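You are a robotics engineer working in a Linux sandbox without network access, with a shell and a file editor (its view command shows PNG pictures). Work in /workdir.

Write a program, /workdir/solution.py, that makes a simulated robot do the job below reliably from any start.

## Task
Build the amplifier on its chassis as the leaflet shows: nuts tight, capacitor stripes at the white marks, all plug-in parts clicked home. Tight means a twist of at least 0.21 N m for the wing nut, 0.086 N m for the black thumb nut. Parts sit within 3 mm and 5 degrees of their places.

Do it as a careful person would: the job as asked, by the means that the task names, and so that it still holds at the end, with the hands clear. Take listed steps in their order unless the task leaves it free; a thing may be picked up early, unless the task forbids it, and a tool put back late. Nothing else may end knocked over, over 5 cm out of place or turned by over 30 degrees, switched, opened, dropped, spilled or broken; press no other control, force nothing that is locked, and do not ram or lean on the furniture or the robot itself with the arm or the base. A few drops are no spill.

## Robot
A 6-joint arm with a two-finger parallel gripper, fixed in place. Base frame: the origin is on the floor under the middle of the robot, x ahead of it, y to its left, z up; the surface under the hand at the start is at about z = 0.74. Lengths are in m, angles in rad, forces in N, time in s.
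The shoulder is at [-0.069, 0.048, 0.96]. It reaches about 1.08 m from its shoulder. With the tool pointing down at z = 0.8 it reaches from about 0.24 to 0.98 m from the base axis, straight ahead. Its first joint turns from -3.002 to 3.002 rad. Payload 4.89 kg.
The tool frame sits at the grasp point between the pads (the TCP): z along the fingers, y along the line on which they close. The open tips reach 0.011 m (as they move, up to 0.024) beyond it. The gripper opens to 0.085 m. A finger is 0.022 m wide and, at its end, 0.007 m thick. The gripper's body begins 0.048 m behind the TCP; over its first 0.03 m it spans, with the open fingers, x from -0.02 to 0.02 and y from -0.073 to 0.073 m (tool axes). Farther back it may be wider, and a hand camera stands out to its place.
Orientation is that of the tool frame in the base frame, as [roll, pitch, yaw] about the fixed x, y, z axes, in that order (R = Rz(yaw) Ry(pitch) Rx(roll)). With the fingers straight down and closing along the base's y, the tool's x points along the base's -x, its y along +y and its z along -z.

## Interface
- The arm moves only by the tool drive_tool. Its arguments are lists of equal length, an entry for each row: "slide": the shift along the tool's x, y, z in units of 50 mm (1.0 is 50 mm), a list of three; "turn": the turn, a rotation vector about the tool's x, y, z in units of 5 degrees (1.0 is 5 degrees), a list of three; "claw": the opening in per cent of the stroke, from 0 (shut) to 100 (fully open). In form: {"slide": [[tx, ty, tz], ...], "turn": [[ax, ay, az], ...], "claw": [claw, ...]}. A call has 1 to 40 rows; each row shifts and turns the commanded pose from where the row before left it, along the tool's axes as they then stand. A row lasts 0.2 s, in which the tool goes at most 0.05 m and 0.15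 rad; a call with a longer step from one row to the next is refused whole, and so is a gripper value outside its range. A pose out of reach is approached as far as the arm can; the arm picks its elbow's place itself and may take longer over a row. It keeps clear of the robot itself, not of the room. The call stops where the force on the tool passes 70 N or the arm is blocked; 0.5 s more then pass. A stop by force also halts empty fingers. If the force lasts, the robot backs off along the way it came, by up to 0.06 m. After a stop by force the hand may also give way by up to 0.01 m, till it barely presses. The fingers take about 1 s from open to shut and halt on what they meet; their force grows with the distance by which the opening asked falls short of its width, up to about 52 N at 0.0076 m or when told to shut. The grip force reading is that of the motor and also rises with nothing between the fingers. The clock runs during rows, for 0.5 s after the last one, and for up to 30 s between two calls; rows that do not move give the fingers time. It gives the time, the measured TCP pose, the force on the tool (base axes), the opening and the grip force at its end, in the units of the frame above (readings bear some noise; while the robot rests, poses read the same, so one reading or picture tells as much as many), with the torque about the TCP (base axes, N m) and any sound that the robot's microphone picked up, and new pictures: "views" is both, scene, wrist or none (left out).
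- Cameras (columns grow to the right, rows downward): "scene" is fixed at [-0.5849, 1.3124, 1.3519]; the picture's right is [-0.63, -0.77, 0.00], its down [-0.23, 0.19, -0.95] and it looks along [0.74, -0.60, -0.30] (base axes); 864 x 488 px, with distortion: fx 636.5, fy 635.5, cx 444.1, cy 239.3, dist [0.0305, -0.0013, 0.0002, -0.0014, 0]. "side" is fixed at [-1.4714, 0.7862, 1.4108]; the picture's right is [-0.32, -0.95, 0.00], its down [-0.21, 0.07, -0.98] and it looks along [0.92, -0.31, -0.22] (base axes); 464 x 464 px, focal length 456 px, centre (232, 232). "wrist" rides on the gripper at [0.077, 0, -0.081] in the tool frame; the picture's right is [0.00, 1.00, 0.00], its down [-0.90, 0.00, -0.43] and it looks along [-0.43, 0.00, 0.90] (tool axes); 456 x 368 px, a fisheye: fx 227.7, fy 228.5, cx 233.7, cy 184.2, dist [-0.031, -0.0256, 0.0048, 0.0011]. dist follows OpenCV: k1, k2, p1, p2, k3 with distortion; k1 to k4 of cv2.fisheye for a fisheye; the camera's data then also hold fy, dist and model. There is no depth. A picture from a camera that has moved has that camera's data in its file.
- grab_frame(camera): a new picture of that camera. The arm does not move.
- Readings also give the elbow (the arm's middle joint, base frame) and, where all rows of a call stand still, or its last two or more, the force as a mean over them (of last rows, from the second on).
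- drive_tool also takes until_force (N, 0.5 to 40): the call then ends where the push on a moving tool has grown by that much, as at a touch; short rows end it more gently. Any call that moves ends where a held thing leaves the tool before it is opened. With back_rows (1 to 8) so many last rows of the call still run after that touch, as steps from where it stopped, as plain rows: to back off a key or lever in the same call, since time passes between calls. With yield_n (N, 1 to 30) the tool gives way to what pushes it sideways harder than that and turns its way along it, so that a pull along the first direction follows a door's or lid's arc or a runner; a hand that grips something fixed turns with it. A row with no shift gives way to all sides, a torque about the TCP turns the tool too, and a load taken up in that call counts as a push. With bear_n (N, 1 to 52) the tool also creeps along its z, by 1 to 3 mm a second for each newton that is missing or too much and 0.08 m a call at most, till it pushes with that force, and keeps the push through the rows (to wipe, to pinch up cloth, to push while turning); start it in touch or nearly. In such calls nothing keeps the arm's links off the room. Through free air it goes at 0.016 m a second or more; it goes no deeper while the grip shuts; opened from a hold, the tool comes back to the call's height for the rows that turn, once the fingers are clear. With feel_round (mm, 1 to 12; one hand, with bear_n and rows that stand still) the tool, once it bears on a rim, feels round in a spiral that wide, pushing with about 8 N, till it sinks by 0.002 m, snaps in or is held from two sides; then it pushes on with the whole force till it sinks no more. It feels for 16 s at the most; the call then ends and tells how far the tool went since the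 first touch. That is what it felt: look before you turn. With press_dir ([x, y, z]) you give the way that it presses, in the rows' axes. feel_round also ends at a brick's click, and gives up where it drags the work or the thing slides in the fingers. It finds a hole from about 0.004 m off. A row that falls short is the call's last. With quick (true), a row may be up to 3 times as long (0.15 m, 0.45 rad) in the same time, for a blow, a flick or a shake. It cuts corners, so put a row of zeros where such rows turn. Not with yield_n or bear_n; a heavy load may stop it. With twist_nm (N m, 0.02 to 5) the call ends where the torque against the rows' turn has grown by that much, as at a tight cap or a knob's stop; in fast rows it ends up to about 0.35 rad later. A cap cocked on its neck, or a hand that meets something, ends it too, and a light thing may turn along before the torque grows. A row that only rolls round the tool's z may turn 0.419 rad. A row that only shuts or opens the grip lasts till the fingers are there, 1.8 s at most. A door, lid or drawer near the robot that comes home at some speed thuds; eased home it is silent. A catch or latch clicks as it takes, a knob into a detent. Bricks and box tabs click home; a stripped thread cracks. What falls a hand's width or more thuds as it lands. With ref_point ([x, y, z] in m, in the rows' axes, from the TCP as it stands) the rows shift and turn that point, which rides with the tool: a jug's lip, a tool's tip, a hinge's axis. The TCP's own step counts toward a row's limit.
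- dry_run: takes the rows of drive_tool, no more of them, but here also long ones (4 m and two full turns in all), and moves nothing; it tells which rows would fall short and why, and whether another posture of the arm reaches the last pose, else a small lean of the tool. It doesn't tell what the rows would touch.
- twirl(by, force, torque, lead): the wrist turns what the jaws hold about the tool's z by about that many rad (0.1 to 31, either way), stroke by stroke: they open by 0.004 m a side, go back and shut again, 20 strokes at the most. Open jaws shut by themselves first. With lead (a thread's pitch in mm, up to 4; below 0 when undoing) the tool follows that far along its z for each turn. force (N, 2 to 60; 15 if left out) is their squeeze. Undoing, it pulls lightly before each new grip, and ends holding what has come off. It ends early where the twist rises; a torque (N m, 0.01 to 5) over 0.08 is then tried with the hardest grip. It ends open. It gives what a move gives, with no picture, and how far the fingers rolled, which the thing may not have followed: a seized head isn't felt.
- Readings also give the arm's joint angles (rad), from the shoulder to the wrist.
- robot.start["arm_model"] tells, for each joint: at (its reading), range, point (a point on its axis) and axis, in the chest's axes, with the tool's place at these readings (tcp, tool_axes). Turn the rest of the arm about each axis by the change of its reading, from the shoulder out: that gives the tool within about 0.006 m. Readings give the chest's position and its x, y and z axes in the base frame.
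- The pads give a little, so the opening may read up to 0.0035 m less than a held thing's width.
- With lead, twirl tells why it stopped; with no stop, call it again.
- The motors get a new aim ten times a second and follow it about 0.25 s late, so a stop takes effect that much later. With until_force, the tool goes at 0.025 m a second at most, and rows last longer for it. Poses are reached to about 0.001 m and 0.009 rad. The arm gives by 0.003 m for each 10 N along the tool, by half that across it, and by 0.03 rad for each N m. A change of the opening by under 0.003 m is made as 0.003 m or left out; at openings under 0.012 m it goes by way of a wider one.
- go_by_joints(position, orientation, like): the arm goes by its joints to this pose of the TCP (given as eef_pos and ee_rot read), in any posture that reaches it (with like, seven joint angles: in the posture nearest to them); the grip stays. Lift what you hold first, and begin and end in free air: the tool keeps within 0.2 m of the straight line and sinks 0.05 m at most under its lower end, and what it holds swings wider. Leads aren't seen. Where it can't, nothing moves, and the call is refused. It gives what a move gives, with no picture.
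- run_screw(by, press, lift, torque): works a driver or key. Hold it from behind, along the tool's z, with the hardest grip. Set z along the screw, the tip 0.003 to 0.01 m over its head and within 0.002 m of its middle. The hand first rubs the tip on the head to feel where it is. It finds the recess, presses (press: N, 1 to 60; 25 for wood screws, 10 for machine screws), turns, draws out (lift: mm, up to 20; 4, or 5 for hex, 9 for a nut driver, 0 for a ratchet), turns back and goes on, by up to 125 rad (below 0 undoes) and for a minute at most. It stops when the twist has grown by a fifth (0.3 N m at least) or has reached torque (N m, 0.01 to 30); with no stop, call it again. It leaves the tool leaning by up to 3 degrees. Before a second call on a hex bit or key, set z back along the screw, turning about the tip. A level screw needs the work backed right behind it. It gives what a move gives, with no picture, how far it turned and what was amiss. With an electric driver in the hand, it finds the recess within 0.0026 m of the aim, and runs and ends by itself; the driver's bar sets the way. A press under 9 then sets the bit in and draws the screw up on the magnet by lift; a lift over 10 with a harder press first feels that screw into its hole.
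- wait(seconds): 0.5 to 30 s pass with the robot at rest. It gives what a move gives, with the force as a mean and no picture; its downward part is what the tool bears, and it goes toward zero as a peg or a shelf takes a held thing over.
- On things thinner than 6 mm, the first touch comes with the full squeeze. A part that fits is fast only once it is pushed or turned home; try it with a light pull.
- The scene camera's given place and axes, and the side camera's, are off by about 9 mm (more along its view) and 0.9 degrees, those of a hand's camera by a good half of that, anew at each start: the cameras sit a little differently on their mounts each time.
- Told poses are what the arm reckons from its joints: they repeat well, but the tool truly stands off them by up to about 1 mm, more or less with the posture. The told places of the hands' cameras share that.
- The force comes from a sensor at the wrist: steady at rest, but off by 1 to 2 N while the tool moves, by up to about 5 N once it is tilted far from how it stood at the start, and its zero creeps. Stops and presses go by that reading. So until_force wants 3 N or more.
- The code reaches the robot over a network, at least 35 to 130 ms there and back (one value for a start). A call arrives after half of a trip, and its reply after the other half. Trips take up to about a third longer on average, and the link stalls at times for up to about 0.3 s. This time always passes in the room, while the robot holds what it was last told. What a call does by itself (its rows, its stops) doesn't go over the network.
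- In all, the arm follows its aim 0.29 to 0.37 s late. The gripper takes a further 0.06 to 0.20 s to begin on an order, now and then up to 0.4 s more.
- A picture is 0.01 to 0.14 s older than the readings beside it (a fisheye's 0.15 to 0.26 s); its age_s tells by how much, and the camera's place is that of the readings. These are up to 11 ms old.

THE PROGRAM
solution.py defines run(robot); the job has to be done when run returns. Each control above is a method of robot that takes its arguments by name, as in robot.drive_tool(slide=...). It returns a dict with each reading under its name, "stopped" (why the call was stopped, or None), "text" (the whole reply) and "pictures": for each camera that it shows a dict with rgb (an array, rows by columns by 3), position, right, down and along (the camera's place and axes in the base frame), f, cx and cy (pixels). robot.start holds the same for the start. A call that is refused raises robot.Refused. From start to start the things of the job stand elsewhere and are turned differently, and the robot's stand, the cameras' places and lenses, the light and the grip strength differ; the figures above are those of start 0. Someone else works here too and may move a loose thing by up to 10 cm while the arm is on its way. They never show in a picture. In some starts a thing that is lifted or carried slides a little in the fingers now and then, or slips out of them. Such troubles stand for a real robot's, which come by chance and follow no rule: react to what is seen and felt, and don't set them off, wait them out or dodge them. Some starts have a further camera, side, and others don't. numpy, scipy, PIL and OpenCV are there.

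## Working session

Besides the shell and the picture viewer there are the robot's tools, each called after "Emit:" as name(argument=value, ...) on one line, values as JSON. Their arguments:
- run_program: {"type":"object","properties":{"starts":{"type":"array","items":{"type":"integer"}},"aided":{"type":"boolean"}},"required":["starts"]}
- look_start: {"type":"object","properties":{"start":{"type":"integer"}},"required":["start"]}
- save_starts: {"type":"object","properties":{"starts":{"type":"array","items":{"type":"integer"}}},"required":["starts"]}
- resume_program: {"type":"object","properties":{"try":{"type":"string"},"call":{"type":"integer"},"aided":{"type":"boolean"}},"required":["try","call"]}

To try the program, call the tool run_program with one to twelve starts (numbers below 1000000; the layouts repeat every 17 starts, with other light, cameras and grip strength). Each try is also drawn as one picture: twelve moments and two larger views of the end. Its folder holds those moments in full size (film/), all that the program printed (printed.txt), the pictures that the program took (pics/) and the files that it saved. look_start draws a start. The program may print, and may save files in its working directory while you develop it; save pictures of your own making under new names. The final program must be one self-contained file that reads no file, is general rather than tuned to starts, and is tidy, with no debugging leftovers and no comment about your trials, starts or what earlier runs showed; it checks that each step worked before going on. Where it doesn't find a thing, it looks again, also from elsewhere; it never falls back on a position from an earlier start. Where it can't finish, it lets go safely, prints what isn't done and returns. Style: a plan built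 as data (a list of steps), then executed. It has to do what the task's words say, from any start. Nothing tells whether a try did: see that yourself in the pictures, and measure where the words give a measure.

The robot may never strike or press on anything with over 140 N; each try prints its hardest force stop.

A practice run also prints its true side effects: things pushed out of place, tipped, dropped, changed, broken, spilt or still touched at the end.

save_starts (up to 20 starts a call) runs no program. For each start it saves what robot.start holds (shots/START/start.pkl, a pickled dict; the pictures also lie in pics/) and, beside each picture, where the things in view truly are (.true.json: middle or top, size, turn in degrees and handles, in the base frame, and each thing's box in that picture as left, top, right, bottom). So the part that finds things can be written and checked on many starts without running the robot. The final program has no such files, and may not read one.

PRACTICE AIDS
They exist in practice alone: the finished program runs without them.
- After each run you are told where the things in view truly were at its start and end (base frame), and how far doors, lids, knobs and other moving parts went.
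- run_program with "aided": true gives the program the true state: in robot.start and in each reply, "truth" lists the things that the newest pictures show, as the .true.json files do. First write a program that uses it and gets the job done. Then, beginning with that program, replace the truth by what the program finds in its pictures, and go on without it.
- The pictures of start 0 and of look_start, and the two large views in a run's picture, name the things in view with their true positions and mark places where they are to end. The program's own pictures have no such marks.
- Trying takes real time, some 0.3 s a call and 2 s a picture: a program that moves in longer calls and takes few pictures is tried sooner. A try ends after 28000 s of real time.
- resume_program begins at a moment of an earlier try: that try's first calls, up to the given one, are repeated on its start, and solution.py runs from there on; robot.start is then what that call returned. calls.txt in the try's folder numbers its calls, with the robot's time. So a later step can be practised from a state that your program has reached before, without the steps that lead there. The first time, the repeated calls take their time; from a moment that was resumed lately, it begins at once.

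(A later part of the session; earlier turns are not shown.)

```bash
cd /workdir; cat src/p90*.py
```

```text
# ---------------------------------------------------------------- fitting parts

PITCH = 0.8 * MM
# Pushes (N): by the pads' friction, with the open tips on a part's ledge, and with the shut tips.
PUSH_IN_GRIP, PUSH_ON_LEDGE, PUSH_WITH_TIPS = 31, 46, 50


@dataclass
class Wrench:
    """How the fingers turn a nut: their gap on it, shut on it and clear of it, the height of their
    tips over its base, and the twist to reach (N m), which is well over what counts as tight."""
    width: float
    squeeze: float
    opening: float
    height: float
    twist: float


WRENCHES = {WING_NUT: Wrench(0.0035, 0.0, 0.039, 0.0105, 0.32),
            THUMB_NUT: Wrench(0.0156, 0.006, 0.0205, 0.013, 0.12)}


@dataclass
class Step:
    """A part goes to a seat in the frame of a base. Heights over the seat (mm): at entry, it would
    meet a rim if it were off; at rest, it comes to bear if it is not."""
    name: str
    method: str
    kind: Kind
    base: Kind
    seat: np.ndarray
    entry: float
    rest: float = 0.0
    lean: float = 0.02


class Builder:
    """Carries out steps. Each method ends with the part fitted, or raises a Setback."""

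    def __init__(self, robot, plan):
        counts = {step.kind: sum(other.kind is step.kind for other in plan) for step in plan}
        self.pilot = Pilot(robot)
        self.scout = Scout(self.pilot, counts)
        self.handler = Handler(self.pilot, self.scout)
        self.arm, self.world, self.planner = self.pilot.arm, self.pilot.world, self.pilot.planner

    def do(self, step):
        base = self.world.fitted(step.base)
        self.scout.record_assembly()
        self.handler.fetch(step.kind, above(base.pose @ step.seat, step.rest * MM), step.lean)
        part, seat = self.pilot.held, inverse(base.pose) @ above(self.handler.move.goal, -step.rest * MM)
        getattr(self, step.method)(step, base, seat)
        if step.kind is not WING_NUT:
            part.pose = base.pose @ seat
        part.fitted = True

    def line_up(self, step, base, seat):
        """Holds the part over its seat and measures both in one picture. Returns the seat's pose."""
        self.pilot.travel(above(base.pose @ seat @ self.pilot.hold, max(step.entry + 5, 20) * MM))
        self.arm.follow([], rest=1)
        view = self.arm.look()
        held = (step.kind.solids, self.handler.measure_hold(view))
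        pose, fit = fit_pose([view], base.kind.solids, base.pose,
                             around=[held, *self.world.scene(base.middle, [base], 0.2)])
        if fit < 0:
            raise Setback(f'the {base.kind.name} is not where it was')
        self.world.move_assembly(base, pose)
        self.arm.go_exactly(above(base.pose @ seat @ self.pilot.hold, (step.entry + 2) * MM))
        return base.pose @ seat

    def height_over(self, goal):
        """How high the held part is over its goal, in millimetres."""
        return (self.handler.held_pose[2, 3] - goal[2, 3]) / MM

    def bring_in(self, step, base, seat):
        """Lowers the held part over its bolt or pins, till it rests."""
        goal, highest = self.line_up(step, base, seat), step.rest + min(3.0, 0.55 * (step.entry - step.rest))
        self.handler.sink((step.entry - step.rest + 6) * MM, 4, 0.002)
        if highest < self.height_over(goal) < step.entry + 1.5:
            self.handler.feel_round(8)
        if not step.rest - 3 < self.height_over(goal) < highest:
            raise Setback(f'the {step.kind.name} stopped {self.height_over(goal):.1f} mm over its seat')
        return goal

    def lay(self, step, base, seat):
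        self.bring_in(step, base, seat)
        self.handler.let_go()

    def plug(self, step, base, seat):
        """Pushes a part in. Only one that has passed its socket's rim gets more than a grip's push."""
        goal, handler = self.line_up(step, base, seat), self.handler

        def on_rim():
            return not handler.snapped and self.height_over(goal) > step.entry - 2.5

        handler.sink((step.entry + 3) * MM, PUSH_IN_GRIP, 0.002)
        if on_rim():
            handler.feel_round(PUSH_IN_GRIP)
        handler.ease()
        if on_rim() or not handler.snapped and self.height_over(goal) < -1:
            raise Setback(f'the {step.kind.name} stopped {self.height_over(goal):.1f} mm over its seat')
        if step.kind is CONTROL and not handler.snapped:
            handler.sink(0.003, PUSH_ON_LEDGE, 0.002)
            if not handler.snapped:
                raise Setback('the control board does not click home')
        part = handler.let_go()
        if not handler.snapped:
            handler.press(part, np.r_[goal[:2, 3], step.kind.highest(goal)], PUSH_WITH_TIPS, 0.002)

    def clip_in(self, step, base, seat):
        """A fuse has hardly any play between its end stops. So it comes down off its middle, which
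        gets one end into its clip, slides up to that end's stop, and is then pressed home."""
        handler = self.handler
        goal = self.line_up(step, base, shift(0.0012) @ seat)
        handler.sink((step.entry + 3) * MM, 20, 0.002)
        if self.height_over(goal) > step.entry + 3:
            raise Setback(f'the fuse stopped {self.height_over(goal):.1f} mm over its seat')
        if not handler.snapped:
            handler.shove(-base.pose[:3, 0], 0.0032, 14)
        fuse, seated = handler.let_go(), base.pose @ seat
        if not handler.snapped:
            handler.press(fuse, np.r_[FUSE.middle_at(seated)[:2], FUSE.highest(seated)], 22, 0.001)

    def screw_on(self, step, base, seat):
        goal = self.bring_in(step, base, seat)
        nut = self.handler.let_go()
        nut.pose[2, 3] = goal[2, 3]
        wrench, thread = WRENCHES[nut.kind], step.rest * MM / PITCH * math.tau
        turned, tight = self.tighten(nut, wrench, thread)
        self.arm.grip(wrench.opening)
        self.handler.withdraw()
        if not tight or turned < 0.7 * thread:
            trouble = Setback if turned < 1 else Impasse
            raise trouble(f'the {nut.kind.name} is not home and tight after {turned / math.tau:.1f} turns')

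    def stroke(self, nut, wrench):
        """The tool's pose on the seated nut, and the widest span of rolls, half a turn at most."""
        tips = place_of(nut.pose) + (wrench.height + tip_depth(wrench.width) - tip_depth(wrench.opening)) * Z
        tool, rolls, room = self.planner.rolls_over(tips, wrench.opening, nut)
        spans = [(rolls[first], rolls[last]) for first, last in itertools.combinations(range(len(rolls)), 2)
                 if rolls[last] - rolls[first] < math.pi + 0.01 and room[first:last + 1].min() > 0]
        if not spans:
            raise Setback(f'there is no room to turn the {nut.kind.name}')
        return tool, *max(spans, key=lambda span: span[1] - span[0] - 0.01 * abs(span[0] + span[1]))

    def tighten(self, nut, wrench, thread):
        """Turns a nut down a thread (rad) by strokes. Returns how far it went and whether it is tight.

        A quick stroke ends where the twist rises. That takes the load off, so the twist is then
        built up again in small steps, till it lasts, or has often peaked far over its mark.
        """
        arm, (tool, first, last) = self.arm, self.stroke(nut, wrench)

        def roll_of(pose):
            return heading((inverse(tool) @ pose)[:3, 0])

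        def on_nut():
            return above(tool, max(0, thread - turned) * PITCH / math.tau) @ turn(roll * Z)

        def rolled(angle):
            return [arm.aim @ turn(angle * part * Z) for part in (0.5, 1)]

        roll = first + (roll_of(nut.pose) - first) % math.pi * (nut.kind is WING_NUT)
        turned, wary, peaks = 0.0, 0, 0
        self.pilot.travel(above(on_nut(), 0.03), wrench.opening)
        if not self.pilot.go_warily(on_nut()):
            return turned, False
        slack = arm.steady_twist()
        arm.grip(wrench.squeeze)
        for _ in range(250):
            if abs(arm.gap - wrench.width) > 0.003 or turned > 1.6 * thread:
                break
            if wary:
                arm.follow(rolled(min(last - roll, 0.08))[1:], rest=1, loaded=True)
            else:
                arm.follow(rolled(last - roll), pace=0.12, rest=1, loaded=True, twist_nm=wrench.twist)
            turned, roll = turned + roll_of(arm.pose) - roll, roll_of(arm.pose)
            nut.pose = nut.pose @ turn((roll_of(nut.pose) - roll) * Z)
            snug = 'torque' in (arm.stopped or '') or arm.twist - slack > 0.55 * wrench.twist
            if wary and arm.twist - slack > 1.5 * wrench.twist:
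                peaks += 1
                if peaks > 5 or arm.steady_twist() - slack > wrench.twist:
                    return turned, True
            wary = 4 if snug else max(0, wary - 1)
            if roll > last - 0.03:
                arm.grip(wrench.opening)
                back, roll = first - roll, first
                if not arm.follow([*rolled(back), on_nut()], pace=0.12):
                    break
                arm.grip(wrench.squeeze)
        return turned, False

    def attempt(self, action, *arguments, times=6):
        """Repeats an action that meets with setbacks, and returns whether it came off."""
        try:
            for _ in range(times):
                try:
                    action(*arguments)
                    return True
                except Setback as setback:
                    print(f'Setback: {setback}.')
                self.clear_up()
        except Impasse as impasse:
            print(f'Giving up: {impasse}.')
        return False

    def clear_up(self):
        for _ in range(3):
            try:
                return self.handler.recover()
            except Setback as setback:
                print(f'Setback while clearing up: {setback}.')
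        raise Impasse('the hand does not get clear')

    def leave(self):
        """Lets go of what may still be held, as low as can be, and takes the hand clear."""
        if self.pilot.held:
            self.pilot.go_warily(above(self.arm.aim, self.world.level - self.arm.aim[2, 3]))
            self.arm.grip(self.handler.move.opening)
        self.arm.follow([above(self.arm.aim, max(0, HIGH - 0.06 - self.arm.aim[2, 3]))], pace=0.02, rest=2)


# ---------------------------------------------------------------- the job, as the leaflet shows it

def at(x, y, z, stance=UPRIGHT):
    return shift(x * MM, y * MM, z * MM) @ stance


PLAN = [
    Step('rubber pad on the bolt', 'lay', PAD, CHASSIS, at(BOLT_X, 0, 8), entry=45, rest=2),
    Step('ring transformer on the pad', 'lay', RING, CHASSIS, at(BOLT_X, 0, 12), entry=41),
    Step('clamp disc on the transformer', 'lay', DISC, CHASSIS, at(BOLT_X, 0, 42), entry=11, rest=2),
    Step('wing nut', 'screw_on', WING_NUT, CHASSIS, at(BOLT_X, 0, 46), entry=7.3, rest=5),
    Step('main board on the studs', 'lay', BOARD, CHASSIS, at(BOARD_X, 0, 20), entry=9, lean=LEAN_LIMIT),
    Step('back thumb nut', 'screw_on', THUMB_NUT, CHASSIS, at(BOARD_X - 96, 61, 22), entry=7.3, rest=5),
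    Step('front thumb nut', 'screw_on', THUMB_NUT, CHASSIS, at(BOARD_X + 96, -61, 22), entry=7.3, rest=5),
    Step('back fuse', 'clip_in', FUSE, BOARD, at(-50, -19, 12.2, X_UP), entry=4.5, rest=2.6),
    Step('front fuse', 'clip_in', FUSE, BOARD, at(-50, -41, 12.2, X_UP), entry=4.5, rest=2.6),
    Step('relay', 'plug', RELAY, BOARD, at(-66, 28, 2), entry=6),
    Step('fuse cover', 'plug', COVER, BOARD, at(-66, -30, 2.5), entry=10),
    Step('back capacitor', 'plug', CAPACITOR, BOARD, at(-15, 40, 2.5), entry=8.5),
    Step('front capacitor', 'plug', CAPACITOR, BOARD, at(-15, -40, 2.5), entry=8.5),
    Step('left amplifier card', 'plug', CARD, BOARD, at(30, 30, 2.5), entry=8.5, lean=LEAN_LIMIT),
    Step('right amplifier card', 'plug', CARD, BOARD, at(68, 30, 2.5), entry=8.5, lean=LEAN_LIMIT),
    Step('control board', 'plug', CONTROL, BOARD, at(46, -34, 2.5), entry=5),
    Step('left grey knob', 'plug', GREY_KNOB, CONTROL, at(POTS[0], 0, 21.3), entry=10),
    Step('middle grey knob', 'plug', GREY_KNOB, CONTROL, at(POTS[1], 0, 21.3), entry=10),
    Step('orange knob', 'plug', ORANGE_KNOB, CONTROL, at(POTS[2], 0, 21.3), entry=10),
]


def run(robot):
    builder, left = Builder(robot, PLAN), list(PLAN)
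    if builder.attempt(builder.scout.take_stock, times=2):
        while left and builder.attempt(builder.do, left[0]):
            print(f'Done: {left.pop(0).name}.')
    builder.leave()
    print('Not done: ' + ', '.join(step.name for step in left) + '.' if left else 'The amplifier is built.')
```

```bash
cd /workdir; cat src/p80*.py src/p75*.py
```

```text
# ---------------------------------------------------------------- handling parts

# The arm's stiffness (N/m) against what the hand presses on.
STIFFNESS = 3000
# How far a part is expected to sit from where it was gripped, and how far it may slide (tool axes).
IN_HAND = (0.0015, 0.0005, 0.0005, 0.004, 0.005, 0.01)
SLIDING = (0.005, 0.0005, 0.005, 0.02, 0.25, 0.02)


class Handler:
    """Takes parts up, lowers them by feel and lets them go."""

    def __init__(self, pilot, scout):
        self.pilot, self.scout = pilot, scout
        self.arm, self.world, self.planner = pilot.arm, pilot.world, pilot.planner
        self.move = None
        self.unloaded = 0.0

    @property
    def held_pose(self):
        return self.arm.pose @ inverse(self.pilot.hold)

    @property
    def push(self):
        return self.arm.force[2] - self.unloaded

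    @property
    def snapped(self):
        return 'snap' in self.arm.heard

    def holds(self):
        width = self.move.width
        return max(0.0012, width - 0.004) < self.arm.gap < width + 0.002 and not self.arm.lost

    def choose(self, kind, goal, lean):
        """A part, its views, its first move to a goal, and how often it is put down on the way.

        That is None for a move that merely gets it out of a fix. A fallen part is put down once
        and looked at anew, unless it is too flat to be picked up more often than need be.
        """
        order = (0, 1, 2) if self.scout.fall is None or kind in (BOARD, PAD, DISC) else (1, 2, 0)
        for thing, views in self.scout.find(kind):
            for stops in order:
                if move := self.planner.route(thing, goal, lean, stops):
                    return thing, views, move, stops
            if move := self.planner.way_out(thing):
                return thing, views, move, None
        raise Setback(f'no {kind.name} is to be seen with room to grip it')

    def fetch(self, kind, goal, lean):
        """Takes a part so that it can go to a goal, if need be after turning or moving it."""
        for _ in range(6):
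            thing, views, move, stops = self.choose(kind, goal, lean)
            self.take(thing, move, views)
            if stops == 0:
                return
            self.set_down(move.goal)
            if stops is None:
                self.scout.lose_track(thing)
        raise Setback(f'the {kind.name} cannot be taken so that it fits')

    def take(self, thing, move, views):
        thing.pose, self.move = move.source, move
        move.hold = move.hold @ shift(0, 0, -thing.shy)
        self.pilot.travel(above(thing.pose @ move.hold, HOVER), move.opening)
        last = self.arm.look()
        self.scout.refit(thing, views + [last])
        fit = Edges(last, thing.kind.solids, thing.pose, self.world.around(thing)).score()
        if fit < -0.4 or length(as_six(inverse(move.source) @ thing.pose)[3:]) > 20 * DEG:
            raise Setback(f'the {thing.kind.name} does not lie as it did')
        tool = thing.pose @ move.hold
        self.pilot.go([above(tool, HOVER)])
        try:
            self.pilot.hold = self.close_on(thing, tool)
        except Setback:
            self.world.snags.append(tool)
            self.scout.lose_track(thing)
            raise
        self.world.things.remove(thing)
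        self.pilot.held, thing.handled = thing, True
        self.scout.fall, self.world.snags = None, []
        self.pilot.go([above(self.arm.aim, HOVER)], pace=0.02, rest=1)
        if thing.kind is FUSE and not thing.shy and self.scout.rack_came_up(thing.pose, self.held_pose):
            thing.shy = MM
            raise Setback('the rack has come up with the fuse')

    def close_on(self, thing, tool):
        """Goes down to a pose of the tool, grips and lifts a little. Returns the hold."""
        free = self.pilot.go_warily(above(tool, 0.004))
        unloaded = self.arm.force[2]
        if not (free and self.arm.follow([tool], pace=0.002, rest=2)):
            raise Setback(f'the fingers met something over the {thing.kind.name}')
        # The pads centre and square the part; along them, it stays where it was.
        hold = self.move.hold @ nudge(as_six(inverse(tool) @ self.arm.pose) * (1, 0, 1, 0, 1, 0))
        self.arm.grip(self.move.width - thing.kind.squeeze)
        self.arm.follow([], rest=3, loaded=True)
        if self.holds():
            self.arm.follow([above(self.arm.aim, 0.005)], pace=0.002, rest=3, loaded=True)
        if self.holds():
            if unloaded - self.arm.force[2] < 8:
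                return hold
            self.arm.follow([tool], pace=0.002, rest=1)
        self.arm.grip(self.move.opening)
        raise Setback(f'the {thing.kind.name} does not come up in the fingers')

    def measure_hold(self, view):
        """Corrects the hold by a view, and returns the part's pose."""
        part, axes = self.pilot.held, view.tool[:3, :3]
        if not self.holds():
            raise Setback(f'the {part.kind.name} has left the fingers')
        expected = view.tool @ inverse(self.pilot.hold)
        around = self.world.scene(place_of(expected), within=0.15)
        pose, fit = fit_pose([view], part.kind.solids, expected, IN_HAND, around, axes=axes)
        slid, better = fit_pose([view], part.kind.solids, expected, SLIDING, around, WIDE_TO_FINE, axes)
        before, after = (view.pixels(carry(either, part.kind.corners)) for either in (pose, slid))
        if better > fit + 0.25 and lengths(after - before).max() > 2:
            self.pilot.hold = inverse(slid) @ view.tool
            raise Setback(f'the {part.kind.name} has slid in the fingers')
        self.pilot.hold = inverse(pose) @ view.tool
        return pose

    def sink(self, depth, limit, step):
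        """Goes down in steps till a snap or a push over the limit, or for a depth through free air."""
        self.arm.follow([], rest=3)
        self.unloaded, self.arm.heard = self.arm.force[2], ''
        floor = self.arm.pose[2, 3] - depth
        for _ in range(int((depth + 2 * limit / STIFFNESS) / step) + 3):
            self.pilot.go([above(self.arm.aim, -step)], rest=3, loaded=True)
            if self.snapped or self.push > limit or self.arm.pose[2, 3] < floor:
                break

    def ease(self):
        """Takes all but a light touch off what the hand presses on."""
        for _ in range(3):
            if self.push > 5:
                eased = above(self.arm.aim, (self.push - 3) / STIFFNESS)
                self.arm.follow([eased], pace=0.004, rest=3, loaded=True)

    def shove(self, way, reach, limit):
        """Slides the held part along a level way till it meets a stop, and takes that load off."""
        self.ease()
        start, unloaded, load = place_of(self.arm.pose), self.arm.force, 0.0
        for _ in range(int((reach + 1.5 * limit / STIFFNESS) / MM) + 1):
            self.pilot.go([shift(*way * MM) @ self.arm.aim], rest=3, loaded=True)
            load = (unloaded - self.arm.force) @ way
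            if load > limit or (place_of(self.arm.pose) - start) @ way > reach:
                break
        self.pilot.go([shift(*-way * load / STIFFNESS) @ self.arm.aim], pace=0.002, rest=3, loaded=True)

    def feel_round(self, force):
        """Rubs the held part on the rim that it rests on, till it drops in."""
        self.ease()
        self.arm.follow([], rest=1, bear_n=force, feel_round=3, press_dir=(-self.arm.aim[2, :3]).tolist())
        self.arm.follow([], rest=3, loaded=True)

    def withdraw(self):
        self.pilot.go([above(self.arm.aim, 0.004)], pace=0.002)
        self.pilot.go([above(self.arm.aim, HOVER)], pace=0.02, rest=1)

    def let_go(self):
        """Releases the held part where it is, and returns it."""
        self.ease()
        part = self.pilot.held
        part.pose, part.likeness, part.merit = self.held_pose, 2.0, None
        self.arm.grip(self.move.opening)
        self.pilot.held = None
        self.world.add(part)
        self.withdraw()
        return part

    def set_down(self, pose):
        tool = pose @ self.pilot.hold
        self.pilot.travel(above(tool, HOVER))
        if self.pilot.go_warily(above(tool, 0.005)):
            self.sink(0.008, 2, 0.001)
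        else:
            self.unloaded = self.arm.force[2]
        self.let_go()

    def press(self, part, top, limit, step):
        """Presses with the shut finger tips on a part whose top is to come to a point, till it snaps."""
        tool, rolls, room = self.planner.rolls_over(top, 0, part)
        best = (np.minimum(room, 0.003) - 0.0002 * np.abs(rolls)).argmax()
        if room[best] < 0:
            raise Setback(f'there is no room to press the {part.kind.name}')
        proud = max(0, part.kind.highest(part.pose) - top[2]) + 0.003
        tool = above(tool @ turn(rolls[best] * Z), proud)
        self.pilot.travel(above(tool, 0.025), 0.0)
        self.arm.grip(0)
        self.pilot.go_warily(tool)
        self.sink(proud + 0.002, limit, step)
        self.ease()
        self.withdraw()
        if not self.snapped:
            self.scout.lose_track(part)
            raise Setback(f'the {part.kind.name} does not click home')

    def recover(self):
        """Gets the hand clear after a setback, and puts back what it still holds."""
        empty = self.arm.lost or self.arm.gap < self.arm.claw / 100 * STROKE + 0.0015
        if self.pilot.held and empty:
            self.pilot.held, self.scout.fall = None, place_of(self.arm.pose)
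        lifted = above(self.arm.aim, 0.06)
        free = self.arm.kinematics.joints(lifted) is None or self.pilot.go_warily(lifted, 14)
        if self.pilot.held and free:
            self.set_down(self.move.source)
        elif self.pilot.held:
            self.unloaded = self.arm.force[2]
            self.let_go()
# ---------------------------------------------------------------- finding things

# Places of the camera in the chassis's frame: (x, y) for a survey of the bench round it, for a
# closer sweep and for the assembly; (x, y, height, yaw, lean) for finding how it sits on the hand.
SURVEY = [(-0.4, -0.15), (-0.15, -0.17), (0.1, -0.17), (0.35, -0.17), (0.55, -0.15),
          (0.5, 0.08), (0.3, 0.08), (0, 0.02), (-0.35, 0.05)]
SWEEP = [(side * x, y) for side, y in ((1, -0.25), (-1, -0.08), (1, 0.1)) for x in np.linspace(-0.6, 0.6, 8)]
OVER_ASSEMBLY = [(-0.09, -0.05), (0.07, -0.05)]
BEFORE_ASSEMBLY = [(0, -0.08), (-0.1, -0.12), (0.1, -0.12)]
GAUGING = [(0, -0.05, 0.2, 0, 0), (0.1, 0, 0.17, 1.5, 0), (-0.1, 0, 0.17, -1.5, 0),
           (0, -0.16, 0.15, 0, 0.5), (0.024, 0.018, 0.19, 2.2, -0.3), (-0.024, 0.018, 0.19, -2.2, -0.3)]
BIG = [BOARD, PAD, DISC, RING, COVER, CONTROL, CARD, CAPACITOR, CARD_RACK]
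SMALL = [RELAY, FUSE, WING_NUT, THUMB_NUT, ORANGE_KNOB, GREY_KNOB]
SIGHT = np.array([-0.35, 0, 0.937])


def camera_at(point, yaw, lean=0.0):
    """The pose of the tool that puts its camera at a point."""
    tool = pointing_down((0, 0, 0), yaw, lean)
    return shift(*point - carry(tool, place_of(CAMERA_IN_TOOL))) @ tool


class Scout:
    """Looks for things with the hand camera and enters them in the world.

    fall is where the hand was when it lost a part, as long as that part is not picked up again.
    A fallen part shows against earlier views: records of the assembly, and those of the stock.
    misses are the kinds and places of sightings that close views did not bear out.
    """

    def __init__(self, pilot, counts):
        self.pilot, self.counts = pilot, counts
        self.arm, self.world, self.planner = pilot.arm, pilot.world, pilot.planner
        self.chassis = None
        self.fall, self.records, self.stock, self.misses = None, [], [], []

    def take_stock(self):
        self.pilot.go([above(self.arm.aim, max(0, HIGH - self.arm.aim[2, 3]))])
        overview = self.find_chassis()
        self.stock = self.survey(SURVEY, 0.33)
        views = self.stock + [overview]
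        self.map_bench(views)
        self.gauge_lens(overview)
        self.map_bench(views)
        for kinds in [[kind] for kind in BIG] + [SMALL]:
            self.enter(views, kinds)
        self.enter_stand()

    def enter_stand(self):
        """The stand is as pale as the bench, but the two parts on its posts tell where it is."""
        posts = [thing.middle for thing in self.world.things
                 if thing.kind in (PAD, DISC) and thing.middle[2] > self.world.level + 0.01]
        if len(posts) == 2 and abs(length(posts[1] - posts[0]) - 0.085) < 0.006:
            place = shift(*np.mean(posts, 0)[:2], self.world.level)
            self.world.add(Thing(STAND, place @ turn(heading(posts[1] - posts[0]) * Z)))

    def within_reach(self, tool):
        """The tool's pose, drawn towards the robot as far as needed; None if that does not help."""
        inward = np.r_[unit(self.arm.kinematics.base[:2] - tool[:2, 3]), 0]
        for step in np.arange(0, 0.3, 0.015):
            if self.planner.view_posture(shift(*step * inward) @ tool) is not None:
                return shift(*step * inward) @ tool
        return None

    def find_chassis(self):
        """Looks round from high up, and returns a view from over the chassis."""
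        for out, bearing in itertools.product((0.42, 0.62), (35, -15, 80, -60, 120, -105, 160, -150)):
            place = self.arm.kinematics.base + out * turn(bearing * DEG * Z)[:3, 0]
            tool = self.within_reach(camera_at(np.r_[place[:2], HIGH + 0.08], bearing * DEG))
            guess = None if tool is None else chassis_guess(self.pilot.look_from(tool))
            if guess is None:
                continue
            yaw = heading(place_of(guess))
            eye = place_of(guess) + carry(turn(yaw * Z), (-0.08, 0, 0.4))
            tool = self.within_reach(camera_at(eye, yaw))
            if tool is None:
                continue
            view = self.pilot.look_from(tool)
            guess = chassis_guess(view)
            if guess is not None:
                pose, score = fit_chassis(view, guess)
                if score > 0.3:
                    self.chassis = Thing(CHASSIS, pose, fitted=True)
                    return view
        raise Setback('the chassis is not to be seen')

    def survey(self, stations, height, yaw=0.0):
        """Views from those of some stations that the arm can get to."""
        frame, views = self.chassis.pose, []
        for x, y in stations:
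            tool = self.within_reach(camera_at(carry(frame, (x, y, height)), heading(frame[:3, 1]) + yaw))
            if tool is not None and self.pilot.can_reach(tool):
                views.append(self.pilot.look_from(tool))
        return views

    def follow_chassis(self, views, guess, stages):
        """Whether views bear out the chassis near a guess. If it has moved, the assembly's models follow."""
        last = self.chassis.pose
        parts = [(thing.kind.solids, guess @ inverse(last) @ thing.pose) for thing in self.world.things
                 if thing.fitted and thing is not self.chassis]
        pose, fit = fit_pose(views, CHASSIS.solids, guess, (0.03, 0.03) + ON_LEVEL[2:], parts, stages)
< truncated lines 311-334 >
...ing(source[:3, 2]) * Z), [(FUSE.solids, lifted)]
        return fit(lifted[2, 3] - source[2, 3]) > max(-0.2, fit(0) - 0.3)

    def lose_track(self, thing):
        """Notes that a part may have moved or toppled where it was left."""
        thing.fell, self.fall = True, thing.middle

    def revisit(self, earlier_views):
        views = []
        for earlier in earlier_views:
            if self.pilot.can_reach(earlier.tool):
                views.append(self.pilot.look_from(earlier.tool))
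                views[-1].earlier = earlier
        return views

    def map_bench(self, views):
        relief = Relief(views, self.chassis.pose)
        leaflet = relief.leaflet()
        self.world.start_from(relief)
        self.world.add(self.chassis)
        if leaflet is not None:
            self.world.add(Thing(LEAFLET, leaflet))

    def gauge_lens(self, overview):
        views, frame = [overview], self.chassis.pose
        for x, y, height, yaw, lean in GAUGING:
            for more in (0, 0.03, 0.06, 0.09):
                tool = camera_at(carry(frame, (x, y, height + more)), heading(frame[:3, 1]) + yaw, lean)
                if self.planner.view_posture(tool) is not None:
                    views.append(self.pilot.look_from(tool))
                    break
        self.chassis.pose = fit_lens(self.arm.lens, views, CHASSIS.solids, frame)
        if np.median([Edges(view, CHASSIS.solids, self.chassis.pose).score() for view in views]) < 0.35:
            self.arm.lens.error = np.eye(4)
            raise Setback('the views of the chassis do not agree')

    def enter(self, views, kinds):
        """Enters the likeliest sightings of some kinds, as many of each as are still missing."""
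        def free(point, margin=0.002):
            return (self.world.on_bench(point) and length(point - self.chassis.middle) < 0.75
                    and not any(length((thing.middle - point)[:2]) < 0.008 if thing.doubted
                                else thing.covers(point, margin)
                                for thing in self.world.things if thing.kind not in (CARD_RACK, STAND)))

        def missed(kind, pose):
            return sum(other is kind and length(place - kind.middle_at(pose)) < 0.02 + kind.radius
                       for other, place in self.misses)

        around = [(CHASSIS.solids, self.chassis.pose)]
        found = [Thing(kind, pose, likeness=likeness - 0.08 * missed(kind, pose))
                 for kind in kinds for rest in kind.rests
                 for likeness, pose in sightings(views, kind, self.world.level + rest, free, around)]
        for thing in sorted(found, key=lambda thing: -thing.likeness):
            known = sum(other.kind is thing.kind and not other.doubted for other in self.world.things)
            if thing.likeness > 0.25 and known < self.counts.get(thing.kind, 1) and free(thing.middle, 0.004):
                self.world.things = [other for other in self.world.things
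                                     if not (other.doubted and other.covers(thing.middle, 0.01))]
                self.world.add(thing)

    def suspects(self, views, kind):
        """What looks like a part that fell, be it on the bench or on other things; best first."""
        others = [thing for thing in self.world.things if thing.fitted or not (thing.doubted or thing.fell)]
        scene, found = [(thing.kind.solids, thing.pose) for thing in others], []
        built = [(thing.kind.solids, thing.pose) for thing in others if thing.fitted]
        decks = [(deck, level) for deck, level in self.world.decks() if deck.covers(self.fall, 0.2)]
        stances = kind.stances + kind.tumbles
        for deck, level in [(None, self.world.level), *decks]:
            def wanted(point):
                if deck:
                    return deck.covers(point, 0.5 * kind.radius)
                return (self.world.on_bench(point) and not self.chassis.covers(point, 0)
                        and length((point - self.fall)[:2]) < 0.4)

            def hints(view, *sought):
                if view.earlier is None:
                    return [point for point in patches(view, *sought)
                            if not any(thing.covers(point, 0) for thing in others)]
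                return changes(view, *sought, () if view.earlier in self.records else built)

            for _, pose in sightings(views, kind, level, wanted, scene, hints, stances)[:8]:
                judges = best_views(views, kind.middle_at(pose), 3)
                if judges:
                    merit, _ = borne_out(judges, kind, pose, ASKEW, scene)
                    likeness = (merit - length((place_of(pose) - self.fall)[:2])
                                - 0.2 * len(self.world.snags_at(kind.middle_at(pose))))
                    found.append(Thing(kind, pose, likeness=likeness, handled=True, fell=True))
        seen = [other for other in others if other.kind is kind]
        for thing in sorted(found, key=lambda thing: -thing.likeness):
            if all(length((other.middle - thing.middle)[:2]) > 0.6 * kind.radius for other in seen):
                seen.append(thing)
                yield thing

    def look_closely(self, thing, lean, yaw=None):
        """A close view of a thing with about this lean, and heading if one is given; or None."""
        point, options = thing.middle, []
        roll = self.arm.reply['joint angles'][-1]
        distance = 0.165 + 0.5 * max(0, thing.kind.radius - 0.03)
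        headings = np.arange(24) * 15 * DEG
        for towards, tilt, more in itertools.product(headings, (0, 0.25, 0.5, 0.75), (0, 0.05)):
            tool = pointing_down((0, 0, 0), towards, tilt)
            eye = point - (distance + more) * tool[:3, :3] @ SIGHT
            tool = camera_at(eye, towards, tilt)
            angles = self.planner.view_posture(tool)
            if angles is not None:
                line = point + np.outer(np.arange(0.02, 0.12, 0.008), unit(eye - point))
                hidden = self.world.room(line, 0.006, [thing]).min() < 0
                astray = 0.1 * abs(angles[5] - roll) if yaw is None else abs(wrapped(towards - yaw))
                cost = 2 * abs(tilt - lean) + 10 * more + astray + 0.04 * angles[5] ** 2 + 2 * hidden
                options.append((cost, tool))
        for _, tool in sorted(options, key=lambda option: option[0])[:12]:
            if self.pilot.can_reach(tool):
                return self.pilot.look_from(tool)
        return None

    def identify(self, thing, views):
        """Corrects a thing's kind and pose by what views show in its place, and sets its merit."""
        around, found = self.world.around(thing), []
        for kind in SMALL if thing.kind in SMALL and not thing.handled else [thing.kind]:
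            for rest, stance in itertools.product(kind.rests, kind.stances):
                level = self.world.level + rest
                likeness, pose = recognise_in_turn(views, kind, thing.middle, level, 0.008, around, [stance])
                pose, fit = fit_pose(views, kind.solids, pose, around=around)
                found.append((likeness + fit - clash(kind, pose, around), fit, kind, pose))
        thing.merit, fit, thing.kind, thing.pose = max(found, key=lambda option: option[0])
        if len(views) > 1:
            askew, better = fit_pose(views, thing.kind.solids, thing.pose, ASKEW, around, WIDE_TO_FINE)
            thing.merit += max(0, better - fit - 0.15)
            if better > fit + 0.3 and length(as_six(inverse(thing.pose) @ askew)[3:]) > 6 * DEG:
                thing.pose = askew

    def locate(self, thing, views):
        """Finds how a part lies that may be on or against something else, and sets its merit."""
        kind, point = thing.kind, thing.middle
        around, reach = self.world.around(thing), 0.006 + 0.3 * kind.radius
        merit, pose = borne_out(views, kind, thing.pose, ASKEW, around)
        found = [(merit - 0.15, pose)]
        levels = [level for deck, level in self.world.decks()
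                  if deck is not thing and deck.covers(point, kind.radius)]
        if not self.chassis.covers(point, -kind.radius):
            levels.append(self.world.level)
        stable = kind.stances + kind.tumbles
        for stances in (stable, tumbled(kind))[:len(views)]:
            guesses = [recognise_in_turn(views, kind, point, level, reach, around, [stance])
                       for stance, level in itertools.product(stances, levels)]
            for _, guess in sorted(guesses, key=lambda guess: -guess[0])[:10]:
                if stances is stable:
                    found.append(borne_out(views, kind, guess, ON_LEVEL, around))
                if len(views) > 1:
                    merit, pose = borne_out(views, kind, guess, ASKEW, around)
                    found.append((merit - 0.15, pose))
            thing.merit, thing.pose = max(found, key=lambda option: option[0])
            if thing.merit > kind.sure + 0.45:
                break

    def refit(self, thing, views):
        """Refines the pose of a thing that is known well."""
        around = self.world.around(thing)
        if thing.kind is CAPACITOR:
            thing.pose = by_stripe(views, thing.pose)
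        thing.pose, _ = fit_pose(views, thing.kind.solids, thing.pose, around=around)
        if thing.kind is CAPACITOR:
            thing.pose = by_stripe(views, thing.pose)

    def examine(self, thing):
        """Looks at a thing from above and aslant, and returns the views."""
        def bare(point):
            return all(paints_at(view, point) == BENCH for view in views)

        kind, pose, views = thing.kind, thing.pose, [self.look_closely(thing, 0)]
        if views[0] is None:
            thing.merit = 0.0
            return []
        judge = self.locate if thing.fell else self.identify
        judge(thing, views)
        yaw = heading(thing.middle - views[0].eye) + math.copysign(1.5, self.arm.reply['joint angles'][-1])
        if abs(thing.pose[2, 2]) < 0.5 and kind.cylinder and (kind is CAPACITOR or thing.fell):
            yaw = heading(thing.pose[:3, 2])
        views += filter(None, [self.look_closely(thing, 0.5, yaw + more) for more in (0, math.pi)])
        judge(thing, views)
        if thing.doubted and not (thing.fell or bare(thing.middle)):
            self.locate(thing, views)
        thing.pose = above(thing.pose, max(0, self.world.level - thing.kind.lowest(thing.pose)))
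        if thing.kind is CAPACITOR:
            self.refit(thing, views)
        if not thing.doubted:
            self.accept(thing, views)
        elif not thing.fell:
            self.misses.append((kind, kind.middle_at(pose)))
            if thing.merit < 0.6 * thing.kind.sure:
                thing.kind, thing.pose = kind, pose
            if bare(thing.middle):
                self.world.things.remove(thing)
            elif kind in SMALL:
                self.world.disclaim(thing)
            self.enter(views, [kind])
        return views

    def accept(self, thing, views):
        """Gives a thing its place, and refines the poses of its neighbours."""
        for rival in self.world.rivals(thing):
            self.world.things.remove(rival)
        if not thing.fell:
            self.world.claim(thing)
        for other in self.world.things:
            if (other is not thing and not other.fitted and other.kind is not LEAFLET
                    and other.covers(thing.middle, thing.kind.radius + 0.035)):
                pose, fit = fit_pose(views, other.kind.solids, other.pose, ON_LEVEL,
                                     self.world.around(other), WIDE_TO_FINE)
                if fit > 0.15:
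                    other.pose = pose

    def searches(self):
        """Sets of views, ever more thorough."""
        if self.fall is None:
            yield self.survey(SURVEY, 0.3, 0.5)
        else:
            nearest = sorted(self.stock, key=lambda view: length(view.eye - self.fall))
            yield self.revisit(nearest[:3] + self.records)
            yield self.revisit(nearest[3:])
        yield self.survey(SWEEP, 0.22)

    def candidates(self, kind):
        """What may be a part of this kind: things that are known, then what searches turn up, then
        what may have been mistaken or wrongly doubted."""
        def known(wanted, count):
            for _ in range(count):
                things = [thing for thing in self.world.things
                          if not thing.fitted and thing not in tried and wanted(thing)]
                if things:
                    tried.append(max(things, key=lambda thing: thing.likeness))
                    yield tried[-1]

        tried, alike = [], SMALL if kind in SMALL else [kind]
        yield from known(lambda thing: thing.kind is kind and not thing.doubted, 6)
        for views in self.searches():
            for _ in range(2):
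                self.enter(views, [kind])
                yield from known(lambda thing: thing.kind is kind and not thing.doubted, 2)
            yield from known(lambda thing: thing.kind in alike and thing.merit is None, 12)
            doubted = [thing for thing in self.world.things if thing.kind in alike and thing.doubted]
            yield from sorted(doubted, key=lambda thing: -thing.merit)[:2]

    def fallen_candidates(self, kind):
        """What may be the part that fell: what was last taken for it, and what searches turn up."""
        last = [thing for thing in self.world.things if thing.fell and not thing.fitted]
        elusive = [thing for thing in last if len(self.world.snags_at(thing.middle)) > 1]
        yield from (thing for thing in last if thing not in elusive)
        for views in self.searches():
            yield from itertools.islice(self.suspects(views, kind), 3)
            while elusive:
                yield elusive.pop()

    def confirm(self, thing, kind, share=1.0):
        """Close views of a thing, if they bear out its kind with a share of the usual merit."""
        self.world.things = [thing] + [other for other in self.world.things if other is not thing
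                                       and (other.fitted or not (other.fell and thing.fell))]
        views = self.examine(thing)
        return views if thing.kind is kind and thing.merit >= share * kind.sure else None

    def find(self, kind):
        """The loose parts of this kind that close views bear out, each with those views.

        A fallen part may lie half hidden, so the best of the doubted ones comes last.
        """
        doubted = []
        for thing in self.candidates(kind) if self.fall is None else self.fallen_candidates(kind):
            if views := self.confirm(thing, kind):
                yield thing, views
            elif thing.fell and thing.kind is kind:
                doubted.append(thing)
        for thing in sorted(doubted, key=lambda thing: -thing.merit)[:1]:
            if views := self.confirm(thing, kind, 0.6):
                yield thing, views
```

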